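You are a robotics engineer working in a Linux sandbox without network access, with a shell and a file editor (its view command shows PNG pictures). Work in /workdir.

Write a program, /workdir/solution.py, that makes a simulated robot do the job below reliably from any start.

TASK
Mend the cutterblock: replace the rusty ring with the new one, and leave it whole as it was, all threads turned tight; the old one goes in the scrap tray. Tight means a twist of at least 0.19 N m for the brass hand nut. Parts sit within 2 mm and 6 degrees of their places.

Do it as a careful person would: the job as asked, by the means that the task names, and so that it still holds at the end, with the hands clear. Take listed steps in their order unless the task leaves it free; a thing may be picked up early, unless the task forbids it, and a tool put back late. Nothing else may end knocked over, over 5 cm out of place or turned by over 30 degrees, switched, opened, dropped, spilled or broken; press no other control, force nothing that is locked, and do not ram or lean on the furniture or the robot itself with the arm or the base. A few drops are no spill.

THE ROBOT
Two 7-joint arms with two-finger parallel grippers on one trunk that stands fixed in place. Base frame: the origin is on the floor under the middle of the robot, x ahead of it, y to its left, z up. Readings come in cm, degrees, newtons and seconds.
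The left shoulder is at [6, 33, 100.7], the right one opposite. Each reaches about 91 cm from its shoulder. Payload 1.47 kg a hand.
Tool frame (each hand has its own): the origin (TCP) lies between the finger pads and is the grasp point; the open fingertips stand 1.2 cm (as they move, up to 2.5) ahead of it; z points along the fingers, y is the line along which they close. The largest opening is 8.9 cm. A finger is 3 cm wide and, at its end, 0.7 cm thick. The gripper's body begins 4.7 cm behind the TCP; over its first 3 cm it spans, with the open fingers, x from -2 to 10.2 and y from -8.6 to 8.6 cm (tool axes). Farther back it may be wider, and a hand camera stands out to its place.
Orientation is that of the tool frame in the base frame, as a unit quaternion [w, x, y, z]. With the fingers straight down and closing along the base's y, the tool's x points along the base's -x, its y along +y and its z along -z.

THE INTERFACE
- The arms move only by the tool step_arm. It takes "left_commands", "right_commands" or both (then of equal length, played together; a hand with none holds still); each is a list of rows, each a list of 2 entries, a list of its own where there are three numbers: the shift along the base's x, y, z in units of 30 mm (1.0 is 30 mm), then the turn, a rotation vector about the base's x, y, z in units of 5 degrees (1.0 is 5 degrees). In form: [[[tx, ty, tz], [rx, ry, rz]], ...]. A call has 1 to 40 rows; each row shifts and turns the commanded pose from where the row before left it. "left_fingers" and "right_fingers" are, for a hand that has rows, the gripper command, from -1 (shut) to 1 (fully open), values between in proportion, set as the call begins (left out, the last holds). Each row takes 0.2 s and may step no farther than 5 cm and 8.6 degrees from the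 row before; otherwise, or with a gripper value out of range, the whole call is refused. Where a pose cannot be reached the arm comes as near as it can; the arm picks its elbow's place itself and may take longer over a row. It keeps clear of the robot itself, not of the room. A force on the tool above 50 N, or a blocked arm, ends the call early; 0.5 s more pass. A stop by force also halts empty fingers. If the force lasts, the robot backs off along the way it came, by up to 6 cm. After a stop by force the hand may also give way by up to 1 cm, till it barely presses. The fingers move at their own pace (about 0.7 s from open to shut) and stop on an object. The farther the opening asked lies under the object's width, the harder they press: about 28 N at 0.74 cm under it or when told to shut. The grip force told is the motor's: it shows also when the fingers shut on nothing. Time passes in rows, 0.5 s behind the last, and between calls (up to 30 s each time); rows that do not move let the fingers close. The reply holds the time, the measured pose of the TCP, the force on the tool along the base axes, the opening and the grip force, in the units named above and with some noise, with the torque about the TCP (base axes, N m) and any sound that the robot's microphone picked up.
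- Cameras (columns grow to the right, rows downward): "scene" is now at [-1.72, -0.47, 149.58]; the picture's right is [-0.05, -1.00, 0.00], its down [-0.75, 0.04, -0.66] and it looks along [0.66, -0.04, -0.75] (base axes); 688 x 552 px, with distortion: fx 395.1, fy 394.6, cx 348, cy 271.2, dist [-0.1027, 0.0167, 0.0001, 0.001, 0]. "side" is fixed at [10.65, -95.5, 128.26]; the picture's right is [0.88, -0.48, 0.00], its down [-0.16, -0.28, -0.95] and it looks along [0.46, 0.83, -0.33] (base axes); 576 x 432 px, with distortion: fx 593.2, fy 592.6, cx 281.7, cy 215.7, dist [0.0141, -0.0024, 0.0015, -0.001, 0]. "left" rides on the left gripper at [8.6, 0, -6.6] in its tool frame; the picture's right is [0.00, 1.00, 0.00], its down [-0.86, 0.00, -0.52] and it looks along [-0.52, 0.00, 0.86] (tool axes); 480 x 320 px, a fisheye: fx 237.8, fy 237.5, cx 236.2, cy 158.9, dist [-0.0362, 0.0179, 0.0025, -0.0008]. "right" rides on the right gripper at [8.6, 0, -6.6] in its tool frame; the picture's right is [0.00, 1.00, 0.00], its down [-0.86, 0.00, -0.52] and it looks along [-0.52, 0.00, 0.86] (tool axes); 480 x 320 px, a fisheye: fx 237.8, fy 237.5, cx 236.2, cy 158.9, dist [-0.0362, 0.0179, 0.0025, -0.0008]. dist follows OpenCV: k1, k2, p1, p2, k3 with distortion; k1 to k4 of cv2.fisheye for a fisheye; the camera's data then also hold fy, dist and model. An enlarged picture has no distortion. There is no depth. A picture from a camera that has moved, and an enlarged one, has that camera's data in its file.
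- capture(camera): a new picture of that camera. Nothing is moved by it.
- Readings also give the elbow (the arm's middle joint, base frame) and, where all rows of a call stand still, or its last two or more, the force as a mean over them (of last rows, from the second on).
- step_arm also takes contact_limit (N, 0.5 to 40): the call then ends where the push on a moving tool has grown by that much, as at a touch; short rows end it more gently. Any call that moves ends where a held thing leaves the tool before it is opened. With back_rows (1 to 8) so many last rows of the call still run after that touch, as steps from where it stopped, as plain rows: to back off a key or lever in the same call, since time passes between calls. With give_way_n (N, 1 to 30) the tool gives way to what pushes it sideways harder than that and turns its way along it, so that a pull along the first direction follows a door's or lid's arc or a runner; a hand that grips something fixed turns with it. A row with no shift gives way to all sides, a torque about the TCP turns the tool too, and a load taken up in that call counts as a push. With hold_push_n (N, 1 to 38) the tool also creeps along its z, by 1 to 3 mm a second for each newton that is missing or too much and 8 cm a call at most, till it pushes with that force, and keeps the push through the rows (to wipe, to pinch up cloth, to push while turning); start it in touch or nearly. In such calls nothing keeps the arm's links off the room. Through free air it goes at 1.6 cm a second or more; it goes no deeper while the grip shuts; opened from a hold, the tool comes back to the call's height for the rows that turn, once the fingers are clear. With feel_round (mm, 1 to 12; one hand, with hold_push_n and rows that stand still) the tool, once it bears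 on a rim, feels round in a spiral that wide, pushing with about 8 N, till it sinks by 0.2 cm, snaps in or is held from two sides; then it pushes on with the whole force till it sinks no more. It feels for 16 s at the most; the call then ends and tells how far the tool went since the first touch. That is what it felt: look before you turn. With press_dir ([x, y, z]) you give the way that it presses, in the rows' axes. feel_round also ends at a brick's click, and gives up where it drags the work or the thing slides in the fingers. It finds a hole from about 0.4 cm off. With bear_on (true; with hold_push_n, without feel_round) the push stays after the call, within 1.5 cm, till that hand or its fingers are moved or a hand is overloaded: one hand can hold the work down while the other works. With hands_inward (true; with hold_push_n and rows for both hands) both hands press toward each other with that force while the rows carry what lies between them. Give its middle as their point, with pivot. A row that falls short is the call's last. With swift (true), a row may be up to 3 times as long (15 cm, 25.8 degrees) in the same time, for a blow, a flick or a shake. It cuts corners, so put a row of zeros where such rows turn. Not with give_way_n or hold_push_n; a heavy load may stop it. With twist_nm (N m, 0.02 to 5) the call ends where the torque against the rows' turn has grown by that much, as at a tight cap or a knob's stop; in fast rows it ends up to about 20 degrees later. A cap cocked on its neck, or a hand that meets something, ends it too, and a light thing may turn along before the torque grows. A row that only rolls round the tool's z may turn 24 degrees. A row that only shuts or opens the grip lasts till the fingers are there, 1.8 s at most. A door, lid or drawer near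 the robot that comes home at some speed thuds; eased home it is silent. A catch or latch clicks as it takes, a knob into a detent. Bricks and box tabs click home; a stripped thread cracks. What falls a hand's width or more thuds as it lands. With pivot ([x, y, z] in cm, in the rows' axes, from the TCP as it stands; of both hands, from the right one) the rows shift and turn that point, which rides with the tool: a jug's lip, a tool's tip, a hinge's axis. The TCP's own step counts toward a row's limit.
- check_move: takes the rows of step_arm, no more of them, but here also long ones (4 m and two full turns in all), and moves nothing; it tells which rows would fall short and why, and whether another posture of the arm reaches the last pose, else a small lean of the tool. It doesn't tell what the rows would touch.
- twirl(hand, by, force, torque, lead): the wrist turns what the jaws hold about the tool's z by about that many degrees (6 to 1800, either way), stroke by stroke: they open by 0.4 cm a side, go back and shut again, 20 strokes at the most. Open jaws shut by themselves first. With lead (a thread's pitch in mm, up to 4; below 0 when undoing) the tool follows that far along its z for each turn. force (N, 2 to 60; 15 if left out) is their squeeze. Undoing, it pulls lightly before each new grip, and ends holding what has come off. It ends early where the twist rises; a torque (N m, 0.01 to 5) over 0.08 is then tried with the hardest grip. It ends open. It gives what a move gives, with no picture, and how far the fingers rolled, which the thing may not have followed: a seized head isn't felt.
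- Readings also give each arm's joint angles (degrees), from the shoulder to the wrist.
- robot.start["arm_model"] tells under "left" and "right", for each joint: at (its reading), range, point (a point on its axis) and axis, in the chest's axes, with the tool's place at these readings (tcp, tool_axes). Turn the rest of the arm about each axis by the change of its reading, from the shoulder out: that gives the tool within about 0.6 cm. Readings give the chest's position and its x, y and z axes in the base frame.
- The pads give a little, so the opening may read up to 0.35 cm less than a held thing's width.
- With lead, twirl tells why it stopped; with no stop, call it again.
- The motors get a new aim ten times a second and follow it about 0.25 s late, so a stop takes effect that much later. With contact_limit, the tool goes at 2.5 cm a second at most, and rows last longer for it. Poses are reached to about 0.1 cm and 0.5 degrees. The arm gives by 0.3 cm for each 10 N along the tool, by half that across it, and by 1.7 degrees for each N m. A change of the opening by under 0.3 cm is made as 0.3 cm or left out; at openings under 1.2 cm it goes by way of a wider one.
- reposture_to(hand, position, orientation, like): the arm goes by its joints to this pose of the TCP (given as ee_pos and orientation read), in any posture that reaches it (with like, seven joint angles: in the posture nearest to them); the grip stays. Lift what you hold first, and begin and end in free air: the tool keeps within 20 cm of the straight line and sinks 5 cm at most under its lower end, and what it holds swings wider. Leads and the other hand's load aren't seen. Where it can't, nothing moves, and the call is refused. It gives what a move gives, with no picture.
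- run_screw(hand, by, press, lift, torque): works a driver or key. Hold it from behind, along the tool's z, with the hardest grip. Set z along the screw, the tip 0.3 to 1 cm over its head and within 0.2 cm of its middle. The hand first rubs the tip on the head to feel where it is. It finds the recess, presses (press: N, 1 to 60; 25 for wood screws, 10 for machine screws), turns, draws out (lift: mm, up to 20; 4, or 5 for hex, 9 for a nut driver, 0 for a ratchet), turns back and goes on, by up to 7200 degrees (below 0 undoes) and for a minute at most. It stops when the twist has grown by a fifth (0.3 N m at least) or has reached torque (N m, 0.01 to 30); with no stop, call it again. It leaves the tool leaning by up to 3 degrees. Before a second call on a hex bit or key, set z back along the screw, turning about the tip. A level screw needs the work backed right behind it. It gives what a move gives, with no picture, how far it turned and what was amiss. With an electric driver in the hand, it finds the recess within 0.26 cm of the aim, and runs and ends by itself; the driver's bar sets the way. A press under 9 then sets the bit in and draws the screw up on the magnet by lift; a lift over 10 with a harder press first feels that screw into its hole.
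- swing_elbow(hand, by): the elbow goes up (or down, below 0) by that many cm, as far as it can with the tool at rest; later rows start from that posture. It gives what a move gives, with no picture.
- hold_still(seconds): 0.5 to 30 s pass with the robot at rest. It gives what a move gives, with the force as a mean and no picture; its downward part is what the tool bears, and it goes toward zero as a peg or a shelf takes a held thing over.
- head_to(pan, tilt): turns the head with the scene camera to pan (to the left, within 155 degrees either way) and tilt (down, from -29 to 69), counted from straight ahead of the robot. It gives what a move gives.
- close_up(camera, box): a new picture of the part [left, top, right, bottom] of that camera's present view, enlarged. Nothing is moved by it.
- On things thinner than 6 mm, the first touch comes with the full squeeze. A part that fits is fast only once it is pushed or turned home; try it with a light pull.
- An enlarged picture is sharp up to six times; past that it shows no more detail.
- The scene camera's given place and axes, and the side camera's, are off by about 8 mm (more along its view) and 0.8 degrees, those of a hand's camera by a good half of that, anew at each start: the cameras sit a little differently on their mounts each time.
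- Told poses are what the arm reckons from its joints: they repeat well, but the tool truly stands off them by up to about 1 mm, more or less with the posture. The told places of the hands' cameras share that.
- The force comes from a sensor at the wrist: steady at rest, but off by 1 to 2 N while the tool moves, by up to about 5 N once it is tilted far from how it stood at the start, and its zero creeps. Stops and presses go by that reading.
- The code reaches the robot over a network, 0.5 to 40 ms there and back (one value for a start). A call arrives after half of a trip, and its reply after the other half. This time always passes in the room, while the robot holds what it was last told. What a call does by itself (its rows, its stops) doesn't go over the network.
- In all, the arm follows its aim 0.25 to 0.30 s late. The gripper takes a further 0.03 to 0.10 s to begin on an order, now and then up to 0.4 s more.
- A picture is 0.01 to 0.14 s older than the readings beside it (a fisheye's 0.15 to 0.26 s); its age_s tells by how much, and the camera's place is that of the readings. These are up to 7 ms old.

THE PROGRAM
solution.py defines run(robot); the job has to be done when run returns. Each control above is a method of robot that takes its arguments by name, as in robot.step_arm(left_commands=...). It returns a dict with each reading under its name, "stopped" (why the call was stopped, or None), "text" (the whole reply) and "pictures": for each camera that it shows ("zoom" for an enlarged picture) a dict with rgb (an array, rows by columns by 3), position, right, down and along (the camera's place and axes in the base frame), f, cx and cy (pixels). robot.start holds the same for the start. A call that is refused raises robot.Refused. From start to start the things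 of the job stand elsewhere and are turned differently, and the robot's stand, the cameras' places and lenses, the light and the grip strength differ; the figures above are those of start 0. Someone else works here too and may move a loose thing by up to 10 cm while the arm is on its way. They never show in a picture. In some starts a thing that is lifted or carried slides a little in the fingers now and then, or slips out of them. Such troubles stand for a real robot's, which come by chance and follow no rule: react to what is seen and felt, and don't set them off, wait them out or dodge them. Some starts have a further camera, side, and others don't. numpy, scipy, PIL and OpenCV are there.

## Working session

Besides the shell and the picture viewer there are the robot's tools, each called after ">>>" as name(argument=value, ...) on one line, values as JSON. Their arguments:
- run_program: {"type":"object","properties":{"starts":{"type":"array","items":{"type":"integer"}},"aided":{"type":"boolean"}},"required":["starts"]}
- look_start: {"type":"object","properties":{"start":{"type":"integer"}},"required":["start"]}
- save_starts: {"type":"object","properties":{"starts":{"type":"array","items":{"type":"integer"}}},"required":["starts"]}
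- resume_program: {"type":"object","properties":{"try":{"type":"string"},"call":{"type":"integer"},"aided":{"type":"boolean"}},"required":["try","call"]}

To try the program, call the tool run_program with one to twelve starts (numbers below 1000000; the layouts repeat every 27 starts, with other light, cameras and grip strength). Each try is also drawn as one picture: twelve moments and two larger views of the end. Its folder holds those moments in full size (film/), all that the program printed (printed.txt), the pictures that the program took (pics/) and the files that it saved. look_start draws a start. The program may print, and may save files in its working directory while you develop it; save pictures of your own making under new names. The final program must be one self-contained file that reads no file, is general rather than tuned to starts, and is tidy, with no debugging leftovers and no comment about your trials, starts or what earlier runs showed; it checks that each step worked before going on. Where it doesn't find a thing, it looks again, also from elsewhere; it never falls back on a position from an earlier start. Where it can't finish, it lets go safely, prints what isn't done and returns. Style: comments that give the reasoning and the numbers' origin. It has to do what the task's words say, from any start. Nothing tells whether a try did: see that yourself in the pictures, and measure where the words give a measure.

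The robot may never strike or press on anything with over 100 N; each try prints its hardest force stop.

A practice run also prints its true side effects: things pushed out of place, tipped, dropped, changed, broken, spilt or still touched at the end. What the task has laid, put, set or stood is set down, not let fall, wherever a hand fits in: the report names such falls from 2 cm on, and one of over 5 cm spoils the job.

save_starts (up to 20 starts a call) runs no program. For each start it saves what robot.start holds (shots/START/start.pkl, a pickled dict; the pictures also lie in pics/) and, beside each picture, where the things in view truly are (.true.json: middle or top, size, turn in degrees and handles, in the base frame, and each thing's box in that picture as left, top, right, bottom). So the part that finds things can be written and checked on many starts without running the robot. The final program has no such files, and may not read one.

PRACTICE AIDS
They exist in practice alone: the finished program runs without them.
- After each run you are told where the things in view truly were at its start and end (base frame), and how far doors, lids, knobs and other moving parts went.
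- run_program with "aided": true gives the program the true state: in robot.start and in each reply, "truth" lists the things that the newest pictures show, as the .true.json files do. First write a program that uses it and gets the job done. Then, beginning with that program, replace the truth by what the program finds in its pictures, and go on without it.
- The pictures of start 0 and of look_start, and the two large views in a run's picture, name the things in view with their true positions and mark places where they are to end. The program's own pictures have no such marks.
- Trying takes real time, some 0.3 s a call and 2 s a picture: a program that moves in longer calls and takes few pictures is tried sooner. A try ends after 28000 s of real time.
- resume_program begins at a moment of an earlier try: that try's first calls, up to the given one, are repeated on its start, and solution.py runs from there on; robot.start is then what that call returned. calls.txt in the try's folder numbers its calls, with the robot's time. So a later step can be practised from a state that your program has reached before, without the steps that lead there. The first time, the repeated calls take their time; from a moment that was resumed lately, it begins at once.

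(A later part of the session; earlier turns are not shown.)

```bash
cd /workdir && cat src/a_geometry.py src/b_parts.py; cat dev/lg.sh dev/wrapper.py
```

```text
from itertools import islice

import cv2
import numpy as np
from scipy import ndimage
from scipy.optimize import least_squares
from scipy.spatial.transform import Rotation

OUT, SIDE, UP = np.eye(3)


# ---------------------------------------------------------------- geometry

def unit(v):
    v = np.asarray(v, float)
    return v / (np.linalg.norm(v, axis=-1, keepdims=True) + 1e-12)


def from_rotvec(degrees):
    return cv2.Rodrigues(np.radians(np.asarray(degrees, float)))[0]


def rotvec(matrix):
    return np.degrees(cv2.Rodrigues(matrix)[0].ravel())


def turn(axis, degrees):
    return from_rotvec(unit(axis) * degrees)


def heading(degrees):
    a = np.radians(degrees)
    return np.stack([np.cos(a), np.sin(a), np.zeros_like(a)], -1)


def bearing_of(v):
    return float(np.degrees(np.arctan2(v[1], v[0])))


def wrap(degrees, period=360.0):
    return (degrees + period / 2) % period - period / 2


def angle_between(a, b):
    return float(np.degrees(np.arccos(np.clip(unit(a) @ unit(b), -1, 1))))


def swing(a, b):
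    """The least rotation that takes direction a to b, as a rotation vector in degrees."""
    return unit(np.cross(a, b)) * angle_between(a, b)


def flat(v):
    return np.array([v[0], v[1], 0.0])


def at_height(v, z):
    v = np.asarray(v, float)
    return np.concatenate([v[..., :2], np.full(v.shape[:-1] + (1,), z)], -1)


def apart(a, b):
    """Distance seen from above."""
    return np.hypot(a[..., 0] - b[..., 0], a[..., 1] - b[..., 1])


def lattice(*axes):
    return np.stack(np.meshgrid(*axes, indexing="ij"), -1).reshape(-1, len(axes))


def span(reach, step):
    n = int(round(reach / step))
    return np.arange(-n, n + 1) * step


class Pose:
    """A place p and the axes R (as columns) of a part or of the tool."""

    def __init__(self, p, R=None):
        self.p = np.array(p, float)
        self.R = np.eye(3) if R is None else np.array(R, float)

    def __matmul__(self, other):
        return Pose(self.p + self.R @ other.p, self.R @ other.R)

    def inverse(self):
        return Pose(-self.R.T @ self.p, self.R.T)

    def apply(self, points):
        return np.asarray(points) @ self.R.T + self.p

    def shifted(self, by):
        return Pose(self.p + by, self.R)

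    def raised(self, by):
        return Pose(self.p + UP * by, self.R)

    def spun(self, degrees):
        """Turned about its own z."""
        return Pose(self.p, self.R @ turn(UP, degrees))

    def flipped(self):
        return Pose(self.p, self.R @ turn(OUT, 180))

    def aligned(self, axis):
        """Tilted the least way till its z lies along the axis."""
        return Pose(self.p, from_rotvec(swing(self.axis, axis)) @ self.R)

    def angle_to(self, other):
        return float(np.linalg.norm(rotvec(other.R @ self.R.T)))

    @property
    def axis(self):
        return self.R[:, 2]

    @property
    def yaw(self):
        return bearing_of(self.R[:, 0])

    @property
    def tilt(self):
        return angle_between(self.axis, UP)


def level(p, yaw=0.0):
    return Pose(p, turn(UP, yaw))


# ---------------------------------------------------------------- the parts
# Sizes (cm, degrees) were measured on enlarged pictures and with the jaws.

DOG_HEIGHT = 0.4        # two dogs on each ring engage a slot under the next part
SLOT_ANGLE = -20.0      # a ring's slot against its own dogs: this makes the spiral
NUT_TOP = 15.0          # heights over the bench: the tight nut's top,
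SPINDLE_TOP = 14.4      # the spindle's tip
PLATE_TOP = 1.2         # and the stand's square plate
PLATE_HALF = 6.5
PITCH = 0.2             # a right-hand thread,
THREAD = 1.1            # on which the nut travels this far
TRAY_HALF = np.array([6.5, 5.5])
TRAY_TOP, TRAY_FLOOR, TRAY_WALL = 2.5, 0.4, 0.3
G = dict(ring_r=2.9, ring_bore=1.03, gul_d=2.92, gul_r=0.4, gul_a=46.0, cut_in=2.62, cut_out=2.83, cut_a=24.5, cut_h=0.62,
         dog0=1.3, dog1=2.3, dog_w=0.29, slot_w=0.33, slot_h=0.41, col_r=2.5, col_bore=1.03,
         b_r=2.33, b_o=1.99, b_i=1.455, b_bore=1.07, nut_r=2.1, nut_bore=0.835, fl_d=2.39, fl_r=0.435, nut_h=1.2)


class Edges:
    """The edges that a camera can see on a thing, as points in the thing's own frame.

    Each row holds a point, its tangent, the normals of the two faces that
    meet there (it shows when either faces the camera) and its weight.
    """

    def __init__(self):
        self.rows = np.zeros((0, 13))

    def add(self, points, tangents, first, second, weight):
        n = len(points)
        columns = [np.broadcast_to(c, (n, 3)) for c in (points, unit(tangents), first, second)]
        self.rows = np.vstack([self.rows, np.hstack(columns + [np.full((n, 1), weight)])])

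    def arc(self, radius, z, start=0.0, end=360.0, centre=(0, 0, 0), rim=False, weight=1.0, gap=0.16):
        """An arc on the face at z; a rim also shows from the side."""
        n = max(2, int(np.radians(end - start) * radius / gap))
        a = start + (np.arange(n) + 0.5) / n * (end - start)
        face = UP * np.sign(z)
        self.add(np.add(centre, heading(a) * radius + UP * z), heading(a + 90), face,
                 heading(a) if rim else face, weight)

    def line(self, a, b, angle, first, second=None, weight=1.0):
        """A straight edge from a to b, the whole turned by angle about z."""
        R = turn(UP, angle)
        a, b = R @ a, R @ b
        n = max(2, int(np.linalg.norm(b - a) / 0.14))
        s = ((np.arange(n) + 0.5) / n)[:, None]
        self.add(a + s * (b - a), b - a, R @ first, R @ (first if second is None else second), weight)


class Disc(Edges):
    """A disc with a bore. The origin is in the middle of its body, z points to its top face."""

    def __init__(self, radius, height, period, circles, foot=0.0, crest=0.0):
        super().__init__()
        self.radius, self.half = radius, height / 2
        self.period = period                # the turn after which it looks the same; 0 if round
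        self.below = self.half + foot       # from the origin to its lowest point
        self.above = self.half + crest      # and to its highest
        self.best_hold = (0, 360, 0)        # see awkward
        self.marks = self                   # the edges that tell its turn
        self.rough = Edges()                # the round edges alone: they fit at any turn
        for z in (self.half, -self.half):
            self.rough.arc(radius - 0.02, z, rim=True, gap=0.48)
            for r in circles:
                self.rough.arc(r, z if z > 0 else -self.below, weight=2.0, gap=0.48)

    def awkward(self, yaw):
        """A cost for taking it with the hand's camera at that angle from its x axis."""
        angle, period, cost = self.best_hold
        return cost * abs(wrap(yaw - angle, period)) / (period / 2)


def ring_shape():
    s = Disc(G['ring_r'], 1.4, 180, [G['ring_bore']], crest=DOG_HEIGHT)
    h = s.half
    for z in (h, -h):
        s.arc(G['ring_bore'], z)
    for a in range(0, 360, 90):
        # Round the rim: a square cutter, its chip gullet, then plain rim.
        c, w = a + G['cut_a'], G['cut_h']
        for z in (h, -h):
            s.arc(s.radius, z, a + 55, a + 102 if z > 0 or a % 180 == 0 else a + 62, rim=True)
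            s.arc(G['gul_r'], z, a + G['gul_a'] + 105, a + G['gul_a'] + 255, heading(a + G['gul_a']) * G['gul_d'])
            s.line([G['cut_in'], -w, z], [G['cut_in'], w, z], c, UP * np.sign(z))
            s.line([G['cut_out'], -w, w * np.sign(z)], [G['cut_out'], w, w * np.sign(z)], c, OUT)
        for y in (-w, w):
            s.line([G['cut_out'], y, -w], [G['cut_out'], y, w], c, OUT)
    for a in (0, 180):
        near, far, w, top = G['dog0'], G['dog1'], G['dog_w'], s.above
        for x, n in ((near, -OUT), (far, OUT)):
            s.line([x, -w, top], [x, w, top], a, n)
            s.line([x, -w, h], [x, w, h], a, n)
        for y, n in ((-w, -SIDE), (w, SIDE)):
            s.line([near, y, top], [far, y, top], a, UP, n)
            s.line([near, y, h], [far, y, h], a, n)
        w, high = G['slot_w'], G['slot_h'] - h
        mouth = np.sqrt(s.radius ** 2 - w * w)
        s.line([mouth, -w, high], [mouth, w, high], a + SLOT_ANGLE, OUT)
        for y in (-w, w):
            s.line([mouth, y, -h], [mouth, y, high], a + SLOT_ANGLE, OUT)
            s.line([G['ring_bore'], y, -h], [mouth, y, -h], a + SLOT_ANGLE, -UP)
    s.best_hold = (-10, 90, 4)          # the jaws on plain rim, off the cutters
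    return s


def collar_shape():
    s = Disc(G['col_r'], 1.2, 180, [G['col_bore']])
    for z in (s.half, -s.half):
        s.arc(s.radius, z, rim=True)
        s.arc(G['col_bore'], z)
    # Only the slot tells its turn, and that shows plainly only from below.
    s.marks = Edges()
    for a, y in lattice([0, 180], [-G['slot_w'], G['slot_w']]):
        s.marks.line([G['col_bore'], y, -s.half], [s.radius - 0.05, y, -s.half], a, -UP, weight=2.0)
    s.rows = np.vstack([s.rows, s.marks.rows])
    return s


def bearing_shape():
    seal = [G['b_i'], G['b_o']]
    s = Disc(G['b_r'], 1.4, 0, seal)
    for z in (s.half, -s.half):
        s.arc(s.radius, z, rim=True, weight=0.3)    # rounded and mirror-bright: a vague edge
        s.arc(G['b_bore'], z, weight=0.3)
        for r in seal:
            s.arc(r, z)
    return s


def nut_shape():
    s = Disc(G['nut_r'], G['nut_h'], 30, [G['nut_bore']], foot=0.5)
    s.arc(G['nut_bore'], s.half, weight=2.0)
    s.arc(G['nut_bore'], -s.below, weight=2.0)
    for a in range(0, 360, 30):         # twelve flutes
        for z in (s.half, -s.half):
            s.arc(s.radius, z, a + 8, a + 22, rim=True)
            s.arc(G['fl_r'], z, a + 140, a + 220, heading(a) * G['fl_d'])
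    return s


def box_shape(half, top):
    """The straight edges of a box with rounded corners; the origin is under its middle."""
    s = Edges()
    for a in range(0, 360, 90):
        x, y = half if a % 180 == 0 else half[::-1]
        s.line([x, 1 - y, top], [x, y - 1, top], a, UP, OUT)
        s.line([x, 1 - y, 0], [x, y - 1, 0], a, OUT)
    s.rows = s.rows[::3]
    return s


RING, COLLAR, BEARING, NUT = ring_shape(), collar_shape(), bearing_shape(), nut_shape()
PLATE, TRAY = box_shape([PLATE_HALF] * 2, PLATE_TOP), box_shape(TRAY_HALF, TRAY_TOP)
#!/bin/bash
# lg.sh run from to : compact log between call numbers
python3 - "$@" <<'P'
import sys,re
run=sys.argv[1]; a=int(sys.argv[2]) if len(sys.argv)>2 else 0; b=int(sys.argv[3]) if len(sys.argv)>3 else 10**9; only=sys.argv[4] if len(sys.argv)>4 else None
n=0
for l in open(f'/workdir/runs/{run}/log.txt'):
    m=re.match(r'\s+#(\d+)',l)
    if m: n=int(m.group(1))
    if a<=n<=b and (not only or re.search(only,l)):
        if 'close_up' in l or ' capture ' in l: pic=n; 
        if 'close_up' in l: continue
        l=re.sub(r' J \[[^]]*\]','',l.rstrip()); l=re.sub(r'STOP stopped in (row \d+) \(left hand\): the force on the tool changed.*',r'TOUCH \1',l)
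        l=l.replace("'left_fingers'",'f').replace("'contact_limit'",'cl').replace(', ',' ').replace('true tilt','tt').replace('(left hand)','')
        l=re.sub(r' \(\d+\.\ds\)| \(cpu \d+\)','',l); l=re.sub(r' +',' ',l)
        if l.startswith(' fit'): l=' @%d'%n+l[4:]
        print(l[:210])
P

# ================= development wrapper =================
import time as _time, pickle as _pickle, traceback as _tb, builtins as _bi, base64 as _b64, zlib as _zl
_LOG=open('log.txt','w'); _S=dict(order=[],n=0,t=0,truth=None,pic=None,fits=[],job=None,cpu=0,notes=[])
np.set_printoptions(precision=2,suppress=True,linewidth=250)
def log(*a): _bi.print(*a,file=_LOG); _LOG.flush()
def print(*a): log('!!!!',*a); _S['notes'].append('[%d %.0fs] '%(_S['n'],_S['t'])+' '.join(str(x) for x in a))
class _Robot:
    def __init__(s,r): s.r=r; s.start=r.start; s.Refused=r.Refused
    def __getattr__(s,name):
        f=getattr(s.r,name)
        def call(**k):
            _S['n']+=1
            try: rep=f(**k)
            except s.r.Refused as e:
                log(_S['n'],name,'REFUSED',e); raise
            _S['t']=rep.get('time_s',_S['t'])
            if rep.get('truth') and rep.get('pictures'): _S['truth']=rep['truth']
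            if name in('capture','close_up'):
                _S['pic']=_S['n']; _S['order'].append(_S['n']); open('order.txt','w').write(repr(_S['order'])); log('   #%d'%_S['n'],name,k.get('camera'),np.round(k.get('box',[])))
            elif name=='check_move':
                if 'would fall short' in ' '.join(rep): log('   #%d check_move SHORT'%_S['n'],rep['text'][:200].replace('\n',' | '))
            elif name!='hold_still' and 'left_ee_pos' in rep:
                o={a:(round(b,2) if isinstance(b,float) else b) for a,b in k.items() if 'commands' not in a and a not in('position','orientation','like','hand')}
                log('   #%d %.0fs'%(_S['n'],_S['t']),name if name!='step_arm' else len(k.get('left_commands',[])),o or '',rep['left_ee_pos'],'F',rep['left_ft_force'],'T',rep['left_wrist_torque'],'w',rep['left_gripper_width'],'J',[int(j) for j in rep['left_joint angles']],('STOP '+rep['stopped']) if rep['stopped'] else '',*[(a,b) for a,b in rep.items() if 'sound' in a or 'heard' in a or 'microphone' in a])
            return rep
        return call
_NAMES={id(RING):'ring',id(COLLAR):'collar',id(BEARING):'bearing',id(NUT):'nut'}
def _true(shape,pose):
    n=_NAMES[id(shape)]; T=[t for t in _S['truth'] or [] if 'centre' in t and t['name'].split()[-1]==n]
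    if not T: return None
    off=pose.axis*{'ring':0.2,'nut':-0.25}.get(n,0)
    t=min(T,key=lambda t:np.linalg.norm(t['centre']-off-pose.p))
    return t,pose.p+off-t['centre'],wrap(pose.yaw+(SLOT_ANGLE if n=='ring' else 0)-t['yaw'],shape.period or 1e-3)
_fit=fit; _View=View.__init__
def _vinit(s,p,c=None): _View(s,p,c); s.number=_S['pic']
View.__init__=_vinit
def fit(v,shape,places,step,axes,doubt,blockers=(),either_face=False):
    t0=_time.process_time(); pose,q=_fit(v,shape,places,step,axes,doubt,blockers,either_face); tr=_true(shape,pose); who=_tb.extract_stack()[-2].name
    log('      fit',who,_NAMES[id(shape)],'q %.2f'%q,pose.p,'yaw %.1f tilt %.1f'%(pose.yaw,pose.tilt),*(('| err',tr[1],'yaw %.1f'%tr[2],'true tilt',tr[0]['tilt'],tr[0]['name']) if tr else ()),'(%.1fs)'%(_time.process_time()-t0))
    tool=_S['job'].arm.pose
    _S['fits'].append(dict(pic=v.number,data={k:x for k,x in v.data.items() if k!='rgb'},camera=(v.camera.p,v.camera.R),shape=_NAMES[id(shape)],pose=(pose.p,pose.R),q=q,who=who,truth=tr and tr[0],tool=(tool.p,tool.R),tone=v.bench_tone,blockers=[((b[0].p,b[0].R),)+tuple(b[1:]) for b in blockers]))
    return pose,q
_fit_box=fit_box
def fit_box(view,shape,centre,reach,blockers=()):
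    pose,q=_fit_box(view,shape,centre,reach,blockers); log('      fit_box q %.2f'%q,pose.p,'yaw %.0f'%pose.yaw,[(t.get('top'),t['yaw']) for t in _S['truth'] or [] if 'tray' in t['name'] and 'top' in t] if shape is TRAY else 'plate'); return pose,q
def _trace(cls,name):
    f=getattr(cls,name)
    def g(s,*a,**k):
        log(name.upper(),*[x.name if isinstance(x,Part) else x for x in a if isinstance(x,(Part,int,float,tuple))],'(cpu %.0f)'%_time.process_time())
        return f(s,*a,**k)
    setattr(cls,name,g)
for _n in 'survey find find_tray unscrew park pick set_down scrap put_on line_up start_thread tighten back_off'.split():
    if hasattr(Job,_n): _trace(Job,_n)
def _dump(job):
    sh={id(RING):'RING',id(COLLAR):'COLLAR',id(BEARING):'BEARING',id(NUT):'NUT'}
    import io
    class P(_pickle.Pickler):
        def persistent_id(s,o):
            if id(o) in sh: return sh[id(o)]
            if isinstance(o,_Robot): return 'robot'
            if isinstance(o,type) and globals().get(o.__name__) is o and o.__module__==Job.__module__: return o.__name__
    b=io.BytesIO(); lens=job.eye.lens; keep=lens.log; lens.log=None; rgb=lens.rgb; lens.rgb=lens.data['rgb']=np.zeros_like(rgb)
    P(b,2).dump(job); lens.log=keep; return _zl.compress(b.getvalue())
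def _undump(blob,robot):
    import io
    class U(_pickle.Unpickler):
        def persistent_load(s,i): return robot if i=='robot' else globals()[i]
    return U(io.BytesIO(_zl.decompress(blob))).load()
_persist=Job.persist
def _p(s,step,*a):
    s.args=a; open('state_%03d.bin'%_S['n'],'wb').write(_dump(s)); log('== state',_S['n']); return _persist(s,step,*a)
Job.persist=_p
_init=Job.__init__
def _i(s,r): _init(s,r); _S['job']=s
Job.__init__=_i
_run=run
def run(robot):
    t0=_time.time(); r=_Robot(robot)
    try:
        if 'STATE' in globals():
            _S['n']=STATE_CALL; job=_S['job']=_undump(_b64.b64decode(STATE),r); job.arm.rest(); experiment(job)
        elif 'experiment' in globals(): experiment(Job(r))
        else: _run(r)
    except Exception:
        log(_tb.format_exc()); _S['notes'].append(_tb.format_exc()[-500:])
    _pickle.dump(_S['fits'],open('fits.pkl','wb'))
    for n in _S['notes']: _bi.print(n[:500])
    _bi.print('calls',_S['n'],'robot %.0f s real %.0f s cpu %.0f s'%(_S['t'],_time.time()-t0,_time.process_time()))
```

```bash
cd /workdir && cat src/c_vision.py src/d_finding.py; python3 dev/stats.py 019
```

```text
# ---------------------------------------------------------------- pictures

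BENCH, GREY, BRASS, RUST, RED, GLARE = range(6)


class View:
    """A picture together with its camera's pose (x right, y down, z along the view)."""

    def __init__(self, picture, correction=None):
        self.data = picture
        self.rgb = picture["rgb"]
        axes = np.column_stack([picture["right"], picture["down"], picture["along"]])
        self.told = Pose(picture["position"], Rotation.from_matrix(axes).as_matrix())
        self.correct(correction)
        self.focal = np.array([picture["f"], picture.get("fy", picture["f"])])
        self.centre = np.array([picture["cx"], picture["cy"]])
        # Logarithms make contrast independent of exposure and colour cast;
        # the 12 keeps the grain of black parts from counting as edges.
        self.log = np.log(self.rgb.astype(np.float32) + 12)
        self.slopes = {}
        self.bench_tone = np.zeros(3)
        self.free = np.pad(np.ones(np.array(self.rgb.shape[:2]) - 6, np.uint8), 3)     # the pixels that count

    def correct(self, correction):
        self.camera = self.told if correction is None else self.told @ correction

    def project(self, points):
        q = (np.asarray(points, float) - self.camera.p) @ self.camera.R
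        xy, z, k = q[..., :2], q[..., 2:], self.data.get("dist")
        if self.data.get("model") == "fisheye":
            r = np.linalg.norm(xy, axis=-1, keepdims=True) + 1e-9
            t = np.arctan2(r, z)
            s = t * t
            xy = xy / r * t * (1 + s * (k[0] + s * (k[1] + s * (k[2] + s * k[3]))))
        else:
            xy = xy / np.maximum(z, 1e-3)
            if k is not None:
                s = np.minimum((xy * xy).sum(-1, keepdims=True), 2.0)
                tangential = np.array([k[3], k[2]])
                xy = (xy * (1 + s * (k[0] + s * (k[1] + s * k[4])) + 2 * (xy @ tangential)[..., None])
                      + s * tangential)
        return xy * self.focal + self.centre

    def leave_out(self, points):
        """Leaves out the part of the picture that these points span, with 8 pixels to spare."""
        hull = cv2.convexHull(self.project(points).astype(np.int32))
        cv2.fillConvexPoly(self.free, hull, 0)
        cv2.polylines(self.free, [hull], True, 0, 16)

    def contains(self, uv):
        pixel = np.clip(uv, 0, np.array(self.free.shape[::-1]) - 1).astype(int)
        return self.free[pixel[..., 1], pixel[..., 0]] > 0

    def shows(self, points):
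        """Which points are in the picture, short of a fisheye's dark corners and of the fingers."""
        return self.contains(self.project(points)) & (unit(points - self.camera.p) @ self.camera.axis > 0.55)

    def pixels_per_cm(self, point):
        return self.focal[0] / np.linalg.norm(point - self.camera.p)

    @staticmethod
    def sample(image, uv):
        shape, flat_uv = uv.shape[:-1], uv.reshape(-1, 2).astype(np.float32)
        n = len(flat_uv)
        grid = np.pad(flat_uv, ((0, -n % 1024), (0, 0))).reshape(-1, 1024, 2)   # remap wants a 2-D map
        out = cv2.remap(image, grid, None, cv2.INTER_LINEAR, borderMode=cv2.BORDER_REPLICATE)
        return out.reshape(grid.shape[0] * 1024, -1)[:n].reshape(shape + image.shape[2:])

    def tones(self, blur):
        """Per pixel: brightness, redness and blueness, all as logarithms."""
        r, g, b = cv2.split(cv2.GaussianBlur(self.log, (0, 0), blur))
        return cv2.merge([(r + 2 * g + b) / 4, r - g, b - g])

    def tones_at(self, points):
        return self.sample(self.tones(1.0), self.project(points))

    def learn_bench(self, points):
        """Takes the bench's tone from points of which most lie on it."""
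        self.bench_tone = np.median(self.tones_at(points[self.shows(points)]), 0)

    def colours(self, points):
        """Names the colour at each point, judged against the green bench in the same light."""
        bright, red, blue = np.moveaxis(self.tones_at(points) - self.bench_tone, -1, 0)
        # Shadows and the stand's plate are darker and greener, but never redder.
        bench = (np.hypot(np.maximum(red, 0), blue) < 0.06) & (bright > -0.7) & (bright < 0.45)
        # Grey is 0.06 redder and 0.10 bluer than the bench. Seen from grey, the
        # tray and the bearing's seal lie at 8 degrees, rust at 30 and brass at 69.
        red, blue = red - 0.06, blue - 0.10
        hue = np.degrees(np.arctan2(-blue, red))
        grey = (np.hypot(red, blue) < 0.13) | (hue < -30) | (hue > 95)
        glare = self.sample(self.rgb, self.project(points)).min(-1) > 215     # bare metal mirrors the lamps
        return np.select([bench, glare, grey, hue > 50, hue > 17], [BENCH, GLARE, GREY, BRASS, RUST], RED)

    def slope(self, blur):
        """The structure tensor (xx, xy, yy), scaled so that a step of 1 in tone gives 1."""
        blur = round(2 * blur) / 2
        if blur not in self.slopes:
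            tones = self.tones(blur) * np.float32([1, 2, 1.5])   # hue steps are small but telling
            scale = np.sqrt(2 * np.pi * (blur * blur + 1)) / 8
            gx, gy = (cv2.Sobel(tones, cv2.CV_32F, i, 1 - i, scale=scale) for i in (1, 0))
            self.slopes[blur] = cv2.merge([(gx * gx).sum(2), (gx * gy).sum(2), (gy * gy).sum(2)])
        return self.slopes[blur]

    def edge_strength(self, uv, normal, blur):
        """How strongly the tone steps across the given normals, less its change along the edge."""
        t = self.sample(self.slope(blur), uv)
        nx, ny = normal[..., 0], normal[..., 1]
        across = np.maximum(t[..., 0] * nx * nx + 2 * t[..., 1] * nx * ny + t[..., 2] * ny * ny, 0)
        along = np.maximum(t[..., 0] + t[..., 2] - across, 0)
        return np.maximum(np.sqrt(across) - 1.5 * np.sqrt(along), 0)


def hidden_by(blockers, eye, points):
    """Which points lie behind one of the blockers, each (pose, radius, lowest z, highest z)."""
    hidden = np.zeros(points.shape[:-1], bool)
    for pose, radius, low, high in blockers:
        a, b = pose.inverse().apply(eye), pose.inverse().apply(points)
        d = b - a
        dz = np.where(np.abs(d[..., 2]) < 1e-6, 1e-6, d[..., 2])
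        t0, t1 = (low - a[2]) / dz, (high - a[2]) / dz
        t0, t1 = np.maximum(np.minimum(t0, t1), 0), np.minimum(np.maximum(t0, t1), 0.995)
        t = np.clip(-(d[..., :2] @ a[:2]) / ((d[..., :2] ** 2).sum(-1) + 1e-9), t0, t1)
        hidden |= (t0 < t1) & (np.linalg.norm(a[:2] + t[..., None] * d[..., :2], axis=-1) < radius)
    return hidden


def outline(view, shape, places, axes, blockers=(), stride=1):
    """For many poses of a shape: its edge points' pixels, normals and weights (0 if unseen)."""
    rows = shape.rows[::stride]
    points, tangents, first, second = (rows[:, i:i + 3] @ axes.transpose(0, 2, 1) for i in (0, 3, 6, 9))
    points = points + places[:, None]
    sight = unit(view.camera.p - points)
    facing = np.maximum((first * sight).sum(-1), (second * sight).sum(-1))
    uv = view.project(points)
    along = unit(view.project(points + 0.02 * tangents) - uv)
    seen = view.contains(uv) & ~hidden_by(blockers, view.camera.p, points)
    weight = rows[:, 12] * seen * np.clip((facing - 0.05) / 0.15, 0, 1)
    return uv, np.stack([-along[..., 1], along[..., 0]], -1), weight


def tally(view, shape, places, axes, blur_cm, blockers=(), stride=1):
    """For many poses: the weight of the shape's edges that the picture shows, and of all that it should."""
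    hit, total = np.zeros(len(places)), np.zeros(len(places))
    blur = np.clip(blur_cm * view.pixels_per_cm(places[0]), 1, 8)
    for i in range(0, len(places), 1500):
        part = slice(i, i + 1500)
        uv, normal, weight = outline(view, shape, places[part], axes[part], blockers, stride)
        s = view.edge_strength(uv, normal, blur) ** 2
        hit[part] = (weight * s / (s + 0.07 ** 2)).sum(1)    # a step of 7 % counts half
        total[part] = weight.sum(1)
    return hit, total


def match(view, shape, places, axes, blur_cm, blockers=(), stride=1):
    """For many poses: the share (0 to 1) of the shape's visible edges that the picture shows."""
    hit, total = tally(view, shape, places, axes, blur_cm, blockers, stride)
    # A pose that shows only a few edges must not win on those few.
    return hit / np.maximum(total, 0.22 * shape.rows[::stride, 12].sum())


def score(view, shape, pose, blockers=()):
    return float(match(view, shape, pose.p[None], pose.R[None], 0.02, blockers)[0])


def evidence(view, shape, places, axes, blur_cm, blockers=()):
    """Edges found less edges missed. Unlike a share, it prefers the pose that explains more."""
    hit, total = tally(view, shape, places, axes, blur_cm, blockers)
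    return hit - 0.5 * total


def trace(view, shape, pose, reach_cm, blockers=()):
    """Looks for the true edge beside each model point; gives points, pixels, normals, weights."""
    uv, normal, weight = (a[0] for a in outline(view, shape, pose.p[None], pose.R[None], blockers))
    keep = weight > 0
    uv, normal, weight, points = uv[keep], normal[keep], weight[keep], shape.rows[keep, :3]
    if not keep.any():
        return points, uv, normal, weight
    scale = view.pixels_per_cm(pose.p)
    reach = max(2.5, reach_cm * scale)
    steps = np.linspace(-reach, reach, 25)
    s = view.edge_strength(uv[:, None] + steps[:, None] * normal[:, None], normal[:, None],
                           np.clip(0.02 * scale, 1, 3))
    # Of several edges the nearer is likelier, unless it is much fainter.
    peak = (s[:, 1:-1] >= s[:, :-2]) & (s[:, 1:-1] >= s[:, 2:])
    merit = peak * s[:, 1:-1] / (s[:, 1:-1] + 0.1) * np.exp(-(steps[1:-1] / reach) ** 2)
    k, i = merit.argmax(1) + 1, np.arange(len(s))
    a, b, c = s[i, k - 1], s[i, k], s[i, k + 1]
    shift = steps[k] + (steps[1] - steps[0]) * np.clip((c - a) / (2 * (2 * b - a - c) + 1e-9), -1, 1)
    weight = weight * (merit.max(1) > 0) * b * b / (b * b + 0.07 ** 2)
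    return points, uv + shift[:, None] * normal, normal, weight


def misfit(view, pose, traced):
    """Weighted distances (cm) of the model's edges from the traced ones."""
    points, uv, normal, weight = traced
    gap = ((view.project(pose.apply(points)) - uv) * normal).sum(1) / view.pixels_per_cm(pose.p)
    return gap, weight


def nudged(pose, x):
    """The pose shifted by x[:3] cm and turned by x[3:] degrees, both in its own axes."""
    return pose @ Pose(x[:3], from_rotvec(x[3:]))


def refine(view, shape, pose, doubt, blockers=(), reaches=(0.2, 0.12, 0.07, 0.05)):
    """Pulls a roughly right pose onto the edges.

    doubt holds the uncertainty of each of the part's six freedoms (cm and
    degrees, in its own axes); a 0 keeps that freedom fixed.
    """
    free = np.flatnonzero(np.array(doubt) > 0)
    doubt = np.array(doubt, float)[free]
    for reach in reaches:
        traced = trace(view, shape, pose, reach, blockers)
        for _ in range(3):
            gap, weight = misfit(view, pose, traced)
            weight = weight / (1 + (gap / (reach / 3)) ** 2) ** 2
            J = np.column_stack([(misfit(view, nudged(pose, np.eye(6)[k] * 0.01), traced)[0] - gap) / 0.01
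                                 for k in free])
            # An edge point is good to about 0.5 mm, given that neighbours err alike.
            x = np.zeros(6)
            x[free] = np.linalg.solve(J.T @ (J * weight[:, None]) + np.diag((0.05 / doubt) ** 2),
                                      -J.T @ (gap * weight))
            pose = nudged(pose, x)
    return pose

# What is in doubt about a pose: x, y, z (cm), the two tilts and the turn (degrees).
ON_A_PLANE = (1, 1, 0, 0, 0, 5)
LEVEL = (1, 1, 1, 0, 0, 5)
ANYHOW = (1, 1, 1, 10, 10, 5)


def best_apart(places, merits, count, apart):
    """Indices of the best few places that lie well apart from each other."""
    merits, chosen = np.array(merits, float), []
    while len(chosen) < count and np.isfinite(merits).any():
        chosen.append(int(merits.argmax()))
        merits[np.linalg.norm(places - places[chosen[-1]], axis=1) < apart] = -np.inf
    return chosen


def best_spin(view, shape, pose, blockers):
    """Tries every turn about the part's own axis, in steps that move its rim by under 1.5 mm.

    Where no mark is in sight, all turns tie and the given one stays.
    """
    axes = np.array([pose.spun(a).R for a in np.arange(0, shape.period or 1, 3.0)])
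    merits = evidence(view, shape.marks, np.tile(pose.p, (len(axes), 1)), axes, 0.05, blockers)
    return Pose(pose.p, axes[merits.argmax()])


def around(view, point, reach, heights=(0,)):
    """Places to try near a point.

    Other heights lie along the line of sight: they change the size of an
    outline, not its place in the picture.
    """
    step = np.clip(reach / 10, 0.14, 0.3)
    sight = point - view.camera.p
    sideways = lattice(span(reach, step), span(reach, step), [0])
    return np.vstack([point + sideways + sight * h / sight[2] for h in heights]), step


def fit(view, shape, places, step, axes, doubt, blockers=(), either_face=False):
    """The best pose of a disc among the places (step apart) and axes, refined, and its score.

    Only the round edges count at first, so that the turn needn't be known.
    """
    places, axes = np.repeat(places, len(axes), 0), np.tile(axes, (len(places), 1, 1))
    merits = match(view, shape.rough, places, axes, 0.55 * step, blockers)
    found = []
    # Tilting a part by a radian counts like shifting it by 2 cm.
    for i in best_apart(np.hstack([places, 2 * axes[:, :, 2]]), merits, 3, 0.6):
        # Seen nearly along its axis, a disc that is free to tilt may settle on
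        # the wrong rim, so it is also tried with its tilt held.
        for free in {doubt, doubt[:3] + (0, 0) + doubt[5:]}:
            rough = refine(view, shape.rough, Pose(places[i], axes[i]), free[:5] + (0,), blockers, (2 * step, step))
            for pose in (rough, rough.flipped())[:1 + either_face]:
                found.append(refine(view, shape, best_spin(view, shape, pose, blockers), free, blockers))
    pose = max(found, key=lambda pose: evidence(view, shape, pose.p[None], pose.R[None], 0.02, blockers))
    pose = refine(view, shape, pose, doubt, blockers, (0.07, 0.05))
    return pose, score(view, shape, pose, blockers)


def fit_box(view, shape, centre, reach, blockers=()):
    """The pose of a box that stands on the bench near the centre, and its score."""
    places = centre + lattice(span(reach, 0.4), span(reach, 0.4), [0])
    axes = np.array([turn(UP, a) for a in range(0, 180, 4)])
    places, axes = np.repeat(places, len(axes), 0), np.tile(axes, (len(places), 1, 1))
    i = match(view, shape, places, axes, 0.25, blockers, stride=2).argmax()
    pose = refine(view, shape, Pose(places[i], axes[i]), ON_A_PLANE, blockers, (0.5, 0.3, 0.2))
    return pose, score(view, shape, pose, blockers)


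def calibrate(sightings, height=None):
    """The hand camera's true place on its mount, from the nut seen from several sides.

    Each sighting is a view and the nut's pose as it appears in it. The mount
    is right when all of them agree on one nut. No view of a tool that points
    down tells the camera's height from the nut's; a felt height settles that.
    """
    yaw = sightings[0][1].yaw
    middle = np.mean([pose.p for _, pose in sightings], 0)
    traces = [trace(view, NUT, pose.spun(wrap(yaw - pose.yaw) - wrap(yaw - pose.yaw, NUT.period)), 0.07)
              for view, pose in sightings]

    def unpack(x):
        return Pose(x[:3], from_rotvec(x[3:6])), level(middle + x[6:9], yaw + x[9])

    def residuals(x):
        mount, nut = unpack(x)
        out = [x[:3] / 0.6, x[3:6] / 0.5]       # how far the mount is said to be off: cm, degrees
        if height is not None:
            out.append([(nut.p[2] - height) / 0.01])
        for (view, _), traced in zip(sightings, traces):
            view.correct(mount)
            gap, weight = misfit(view, nut, traced)
            out.append(gap * np.sqrt(weight) / 0.1)
        return np.concatenate(out)

    return unpack(least_squares(residuals, np.zeros(10)).x)

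WRONG 019_start12 200 measure_base ring q 0.67 [0.14 0.05 0.01] tilt 0/0 dy 89.9
WRONG 019_start8 31 examine ring q 0.60 [13.68 -7.59 -0.94] tilt 126/0 dy -88.9
WRONG 019_start9 96 examine nut q 0.59 [-5.47 -9.15 -8.78] tilt 180/0 dy -3.4
WRONG 019_start9 96 examine nut q 0.56 [ -5.69 -10.16  -9.75] tilt 13/0 dy -3.5
WRONG 019_start9 103 examine nut q 0.51 [ -6.79 -13.46 -10.24] tilt 40/0 dy 0.3
WRONG 019_start9 105 examine nut q 0.51 [ 13.54   4.07 -13.86] tilt 121/0 dy 2.9
WRONG 019_start9 116 examine nut q 0.57 [ -6.82 -12.62  -8.82] tilt 0/0 dy -14.2
WRONG 019_start9 121 examine nut q 0.65 [ 16.33 -27.99 -14.66] tilt 123/0 dy 2.1
WRONG 019_start9 123 examine nut q 0.54 [ -7.86 -14.04  -8.83] tilt 180/0 dy -9.0
WRONG 019_start9 138 examine nut q 0.57 [ 14.67  -5.05 -14.46] tilt 69/0 dy 2.8
examine          bearing  n=  1 q min 0.98 med 0.98 max err [0.11 0.08 0.28 0.29 0.  ]
examine          collar   n=  1 q min 0.92 med 0.92 max err [ 0.1   0.21  0.04  0.45 69.02]
examine          ring     n= 23 q min 0.84 med 0.87 max err [0.33 0.18 0.2  2.46 1.03]
find_on_spindle  nut      n=  1 q min 0.99 med 0.99 max err [0.   0.08 0.02 0.31 0.08]
inspect          bearing  n= 33 q min 0.94 med 0.96 max err [0.17 0.14 0.11 0.35 0.  ]
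inspect          collar   n= 34 q min 0.81 med 0.89 max err [ 0.17  0.17  0.13  0.42 68.95]
inspect          nut      n=178 q min 0.87 med 0.96 max err [0.19 0.15 0.17 0.45 1.02]
inspect          ring     n= 81 q min 0.69 med 0.83 max err [0.17 0.18 0.14 1.68 1.05]
measure_base     bearing  n= 10 q min 0.96 med 0.97 max err [0.17 0.14 0.1  0.   0.  ]
measure_base     collar   n= 10 q min 0.74 med 0.78 max err [ 0.17  0.14  0.1   0.2  66.75]
measure_base     ring     n= 71 q min 0.68 med 0.80 max err [0.19 0.15 0.1  0.   0.9 ]
measure_grip     bearing  n= 21 q min 0.93 med 0.95 max err [0.19 0.15 0.11 0.66 0.  ]
measure_grip     collar   n= 34 q min 0.82 med 0.90 max err [ 0.17  0.18  0.16  0.71 67.99]
measure_grip     nut      n= 22 q min 0.88 med 0.94 max err [0.15 0.16 0.1  0.6  0.69]
measure_grip     ring     n= 60 q min 0.69 med 0.84 max err [0.17 0.18 0.18 0.93 1.1 ]
measure_stand    nut      n= 48 q min 0.90 med 0.95 max err [0.77 0.69 0.96 0.   0.92]
```

```bash
cd /workdir && dev/lg.sh 019_start25 150 205
```

```text
 #151 capture left []
 @153 measure_grip ring q 0.84 [59.4 27.9 80.64] yaw 49.7 tilt 0.4 | err [ 0. -0.1 0.04] yaw -0.3 tt 0 ring
 #154 226s 14 {cl: 5} [59.45 27.98 77.18] F [0.2 0.0 -2.7] T [0.03 0.02 0.01] w 5.8
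 #155 228s 16 {cl: 5} [59.49 27.95 76.51] F [0.4 0.1 -1.6] T [-0.02 0.01 0.02] w 5.8 TOUCH row 10
 #156 229s 1 {f: 0.6} [59.49 27.95 76.52] F [0.1 0.0 0.0] T [0.03 0.01 0.01] w 7.12
 #157 230s 2 [59.45 28.02 79.99] F [-0.4 0.0 -0.7] T [0.03 -0.05 0.01] w 7.12
== state 157
 #158 233s 12 {f: 1.0} [74.48 21.94 93.0] F [0.0 -0.3 -0.3] T [0.06 0.01 0.01] w 8.88
 @160 measure_base ring q 0.84 [74.43 21.97 82.51] yaw 30.5 tilt 0.0 | err [-0.07 -0.03 0.01] yaw 0.5 tt 0 rusty ring
== state 160
SCRAP rusty ring
FIND_TRAY
 #161 238s 14 {f: 1.0} [62.35 2.53 101.05] F [0.0 -0.1 -0.1] T [0.04 0.0 0.0] w 8.88
 #163 capture left []
 @163_box q 0.98 [81.07 -8.05 74.01] yaw 96 [([81.3 -8.2 74.4] -83.0)]
PICK rusty ring 45 True
 #165 244s 13 {f: 0.6} [73.99 21.88 88.18] F [1.1 0.0 0.3] T [0.02 0.15 0.05] w 7.08
 @167 inspect ring q 0.84 [74.44 21.92 82.47] yaw 30.4 tilt 1.7 | err [-0.07 -0.08 -0.03] yaw 0.4 tt 0 rusty ring
 #169 246s 2 [74.02 21.69 88.2] F [1.0 0.0 0.3] T [0.02 0.15 0.05] w 7.08
 #170 249s 9 {cl: 6} [73.98 21.85 84.67] F [1.2 0.0 0.6] T [0.0 0.19 0.05] w 7.08
 #171 250s 1 {f: -1.0} [73.98 21.81 84.7] F [1.3 -0.4 0.4] T [0.07 0.2 0.11] w 5.8
 #172 254s 16 {cl: 12} [74.06 21.8 92.21] F [1.3 -0.4 -2.2] T [0.06 0.16 0.09] w 5.8
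 #174 258s 15 [80.63 -7.9 81.75] F [0.6 0.1 -1.7] T [0.03 0.14 -0.03] w 5.8
 #176 capture left []
 @178 measure_grip ring q 0.90 [81.11 -8.04 79.56] yaw -2.9 tilt 0.2 | err [-0.09 -0.04 0.06] yaw 0.1 tt 0 rusty ring
 #179 263s 10 {cl: 5} [80.68 -7.92 77.95] F [0.8 -0.2 -2.0] T [0.05 0.13 0.0] w 5.8
 #180 266s 16 {cl: 5} [80.67 -7.93 77.31] F [0.8 -0.2 1.2] T [0.11 0.1 0.03] w 5.8 TOUCH row 11
 #181 267s 1 {f: 0.6} [80.67 -7.92 77.3] F [0.4 -0.5 0.7] T [0.1 0.12 0.04] w 7.12
 #182 268s 2 [80.59 -7.86 80.77] F [0.6 -0.6 0.2] T [0.1 0.11 0.04] w 7.12
 @184 inspect ring q 0.89 [81.14 -8.1 75.1 ] yaw -3.5 tilt 0.4 | err [-0.06 -0.1 0. ] yaw 0.5 tt 0 rusty ring
== state 184
PUT_ON new ring
PICK new ring 0 False
 #186 274s 12 {f: 0.6} [70.73 6.6 79.97] F [0.1 -0.3 -0.4] T [0.07 0.01 0.0] w 7.12
 @188 inspect ring q 0.83 [70.64 6.52 74.74] yaw 145.3 tilt 0.3 | err [-0.06 -0.08 0.04] yaw 0.3 tt 0 ring
 #190 277s 2 [70.63 6.49 79.99] F [0.3 -0.1 -0.6] T [0.04 0.05 0.0] w 7.12
 #191 280s 9 {cl: 6} [70.65 6.49 76.36] F [0.2 -0.1 -0.2] T [0.03 0.03 0.0] w 7.12
 #192 281s 1 {f: -1.0} [70.66 6.53 76.35] F [0.6 -0.3 -0.4] T [0.0 0.0 0.01] w 5.8
 #193 283s 4 {cl: 12} [70.72 6.47 78.29] F [0.4 -0.1 -2.8] T [0.03 0.05 -0.01] w 5.8
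LINE_UP new ring
!!!! Trying again: there is no clear way for the hand
BACK_OFF
 #194 283s 1 {cl: 12} [70.71 6.5 78.34] F [0.3 -0.1 -2.8] T [0.03 0.04 0.0] w 5.8
PUT_ON new ring
LINE_UP new ring
!!!! Trying again: there is no clear way for the hand
BACK_OFF
 #195 284s 1 {cl: 12} [70.7 6.5 78.34] F [0.2 0.0 -2.7] T [0.02 0.03 0.0] w 5.8
PUT_ON new ring
LINE_UP new ring
!!!! Trying again: there is no clear way for the hand
BACK_OFF
 #196 285s 1 {cl: 12} [70.7 6.5 78.34] F [0.3 0.0 -2.6] T [0.01 0.04 0.0] w 5.8
PUT_ON new ring
LINE_UP new ring
!!!! Trying again: there is no clear way for the hand
BACK_OFF
 #197 286s 1 {cl: 12} [70.7 6.5 78.34] F [0.3 0.1 -2.7] T [0.0 0.05 0.0] w 5.8
PUT_ON new ring
LINE_UP new ring
!!!! Trying again: there is no clear way for the hand
BACK_OFF
 #198 287s 1 {cl: 12} [70.7 6.5 78.34] F [0.3 0.0 -2.6] T [0.02 0.04 0.0] w 5.8
PUT_ON new ring
LINE_UP new ring
!!!! Trying again: there is no clear way for the hand
BACK_OFF
 #199 287s 1 {cl: 12} [70.7 6.5 78.34] F [0.2 0.1 -2.6] T [0.0 0.03 0.0] w 5.8
PUT_ON new ring
LINE_UP new ring
!!!! Trying again: there is no clear way for the hand
BACK_OFF
 #200 288s 1 {cl: 12} [70.7 6.5 78.34] F [0.3 0.0 -2.6] T [0.02 0.04 0.0] w 5.8
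PUT_ON new ring
LINE_UP new ring
!!!! Trying again: there is no clear way for the hand
BACK_OFF
 #201 289s 1 {cl: 12} [70.7 6.5 78.34] F [0.2 0.0 -2.6] T [0.01 0.03 0.0] w 5.8
!!!! Stopped: the same step failed again and again
== state 201
BACK_OFF
 #202 290s 1 {cl: 12} [70.7 6.5 78.34] F [0.3 0.1 -2.8] T [0.0 0.05 0.0] w 5.8
SET_DOWN (0 180 90)
 #204 295s 23 [61.52 58.07 82.34] F [0.3 -0.2 -2.5] T [0.05 0.05 0.0] w 5.8
```

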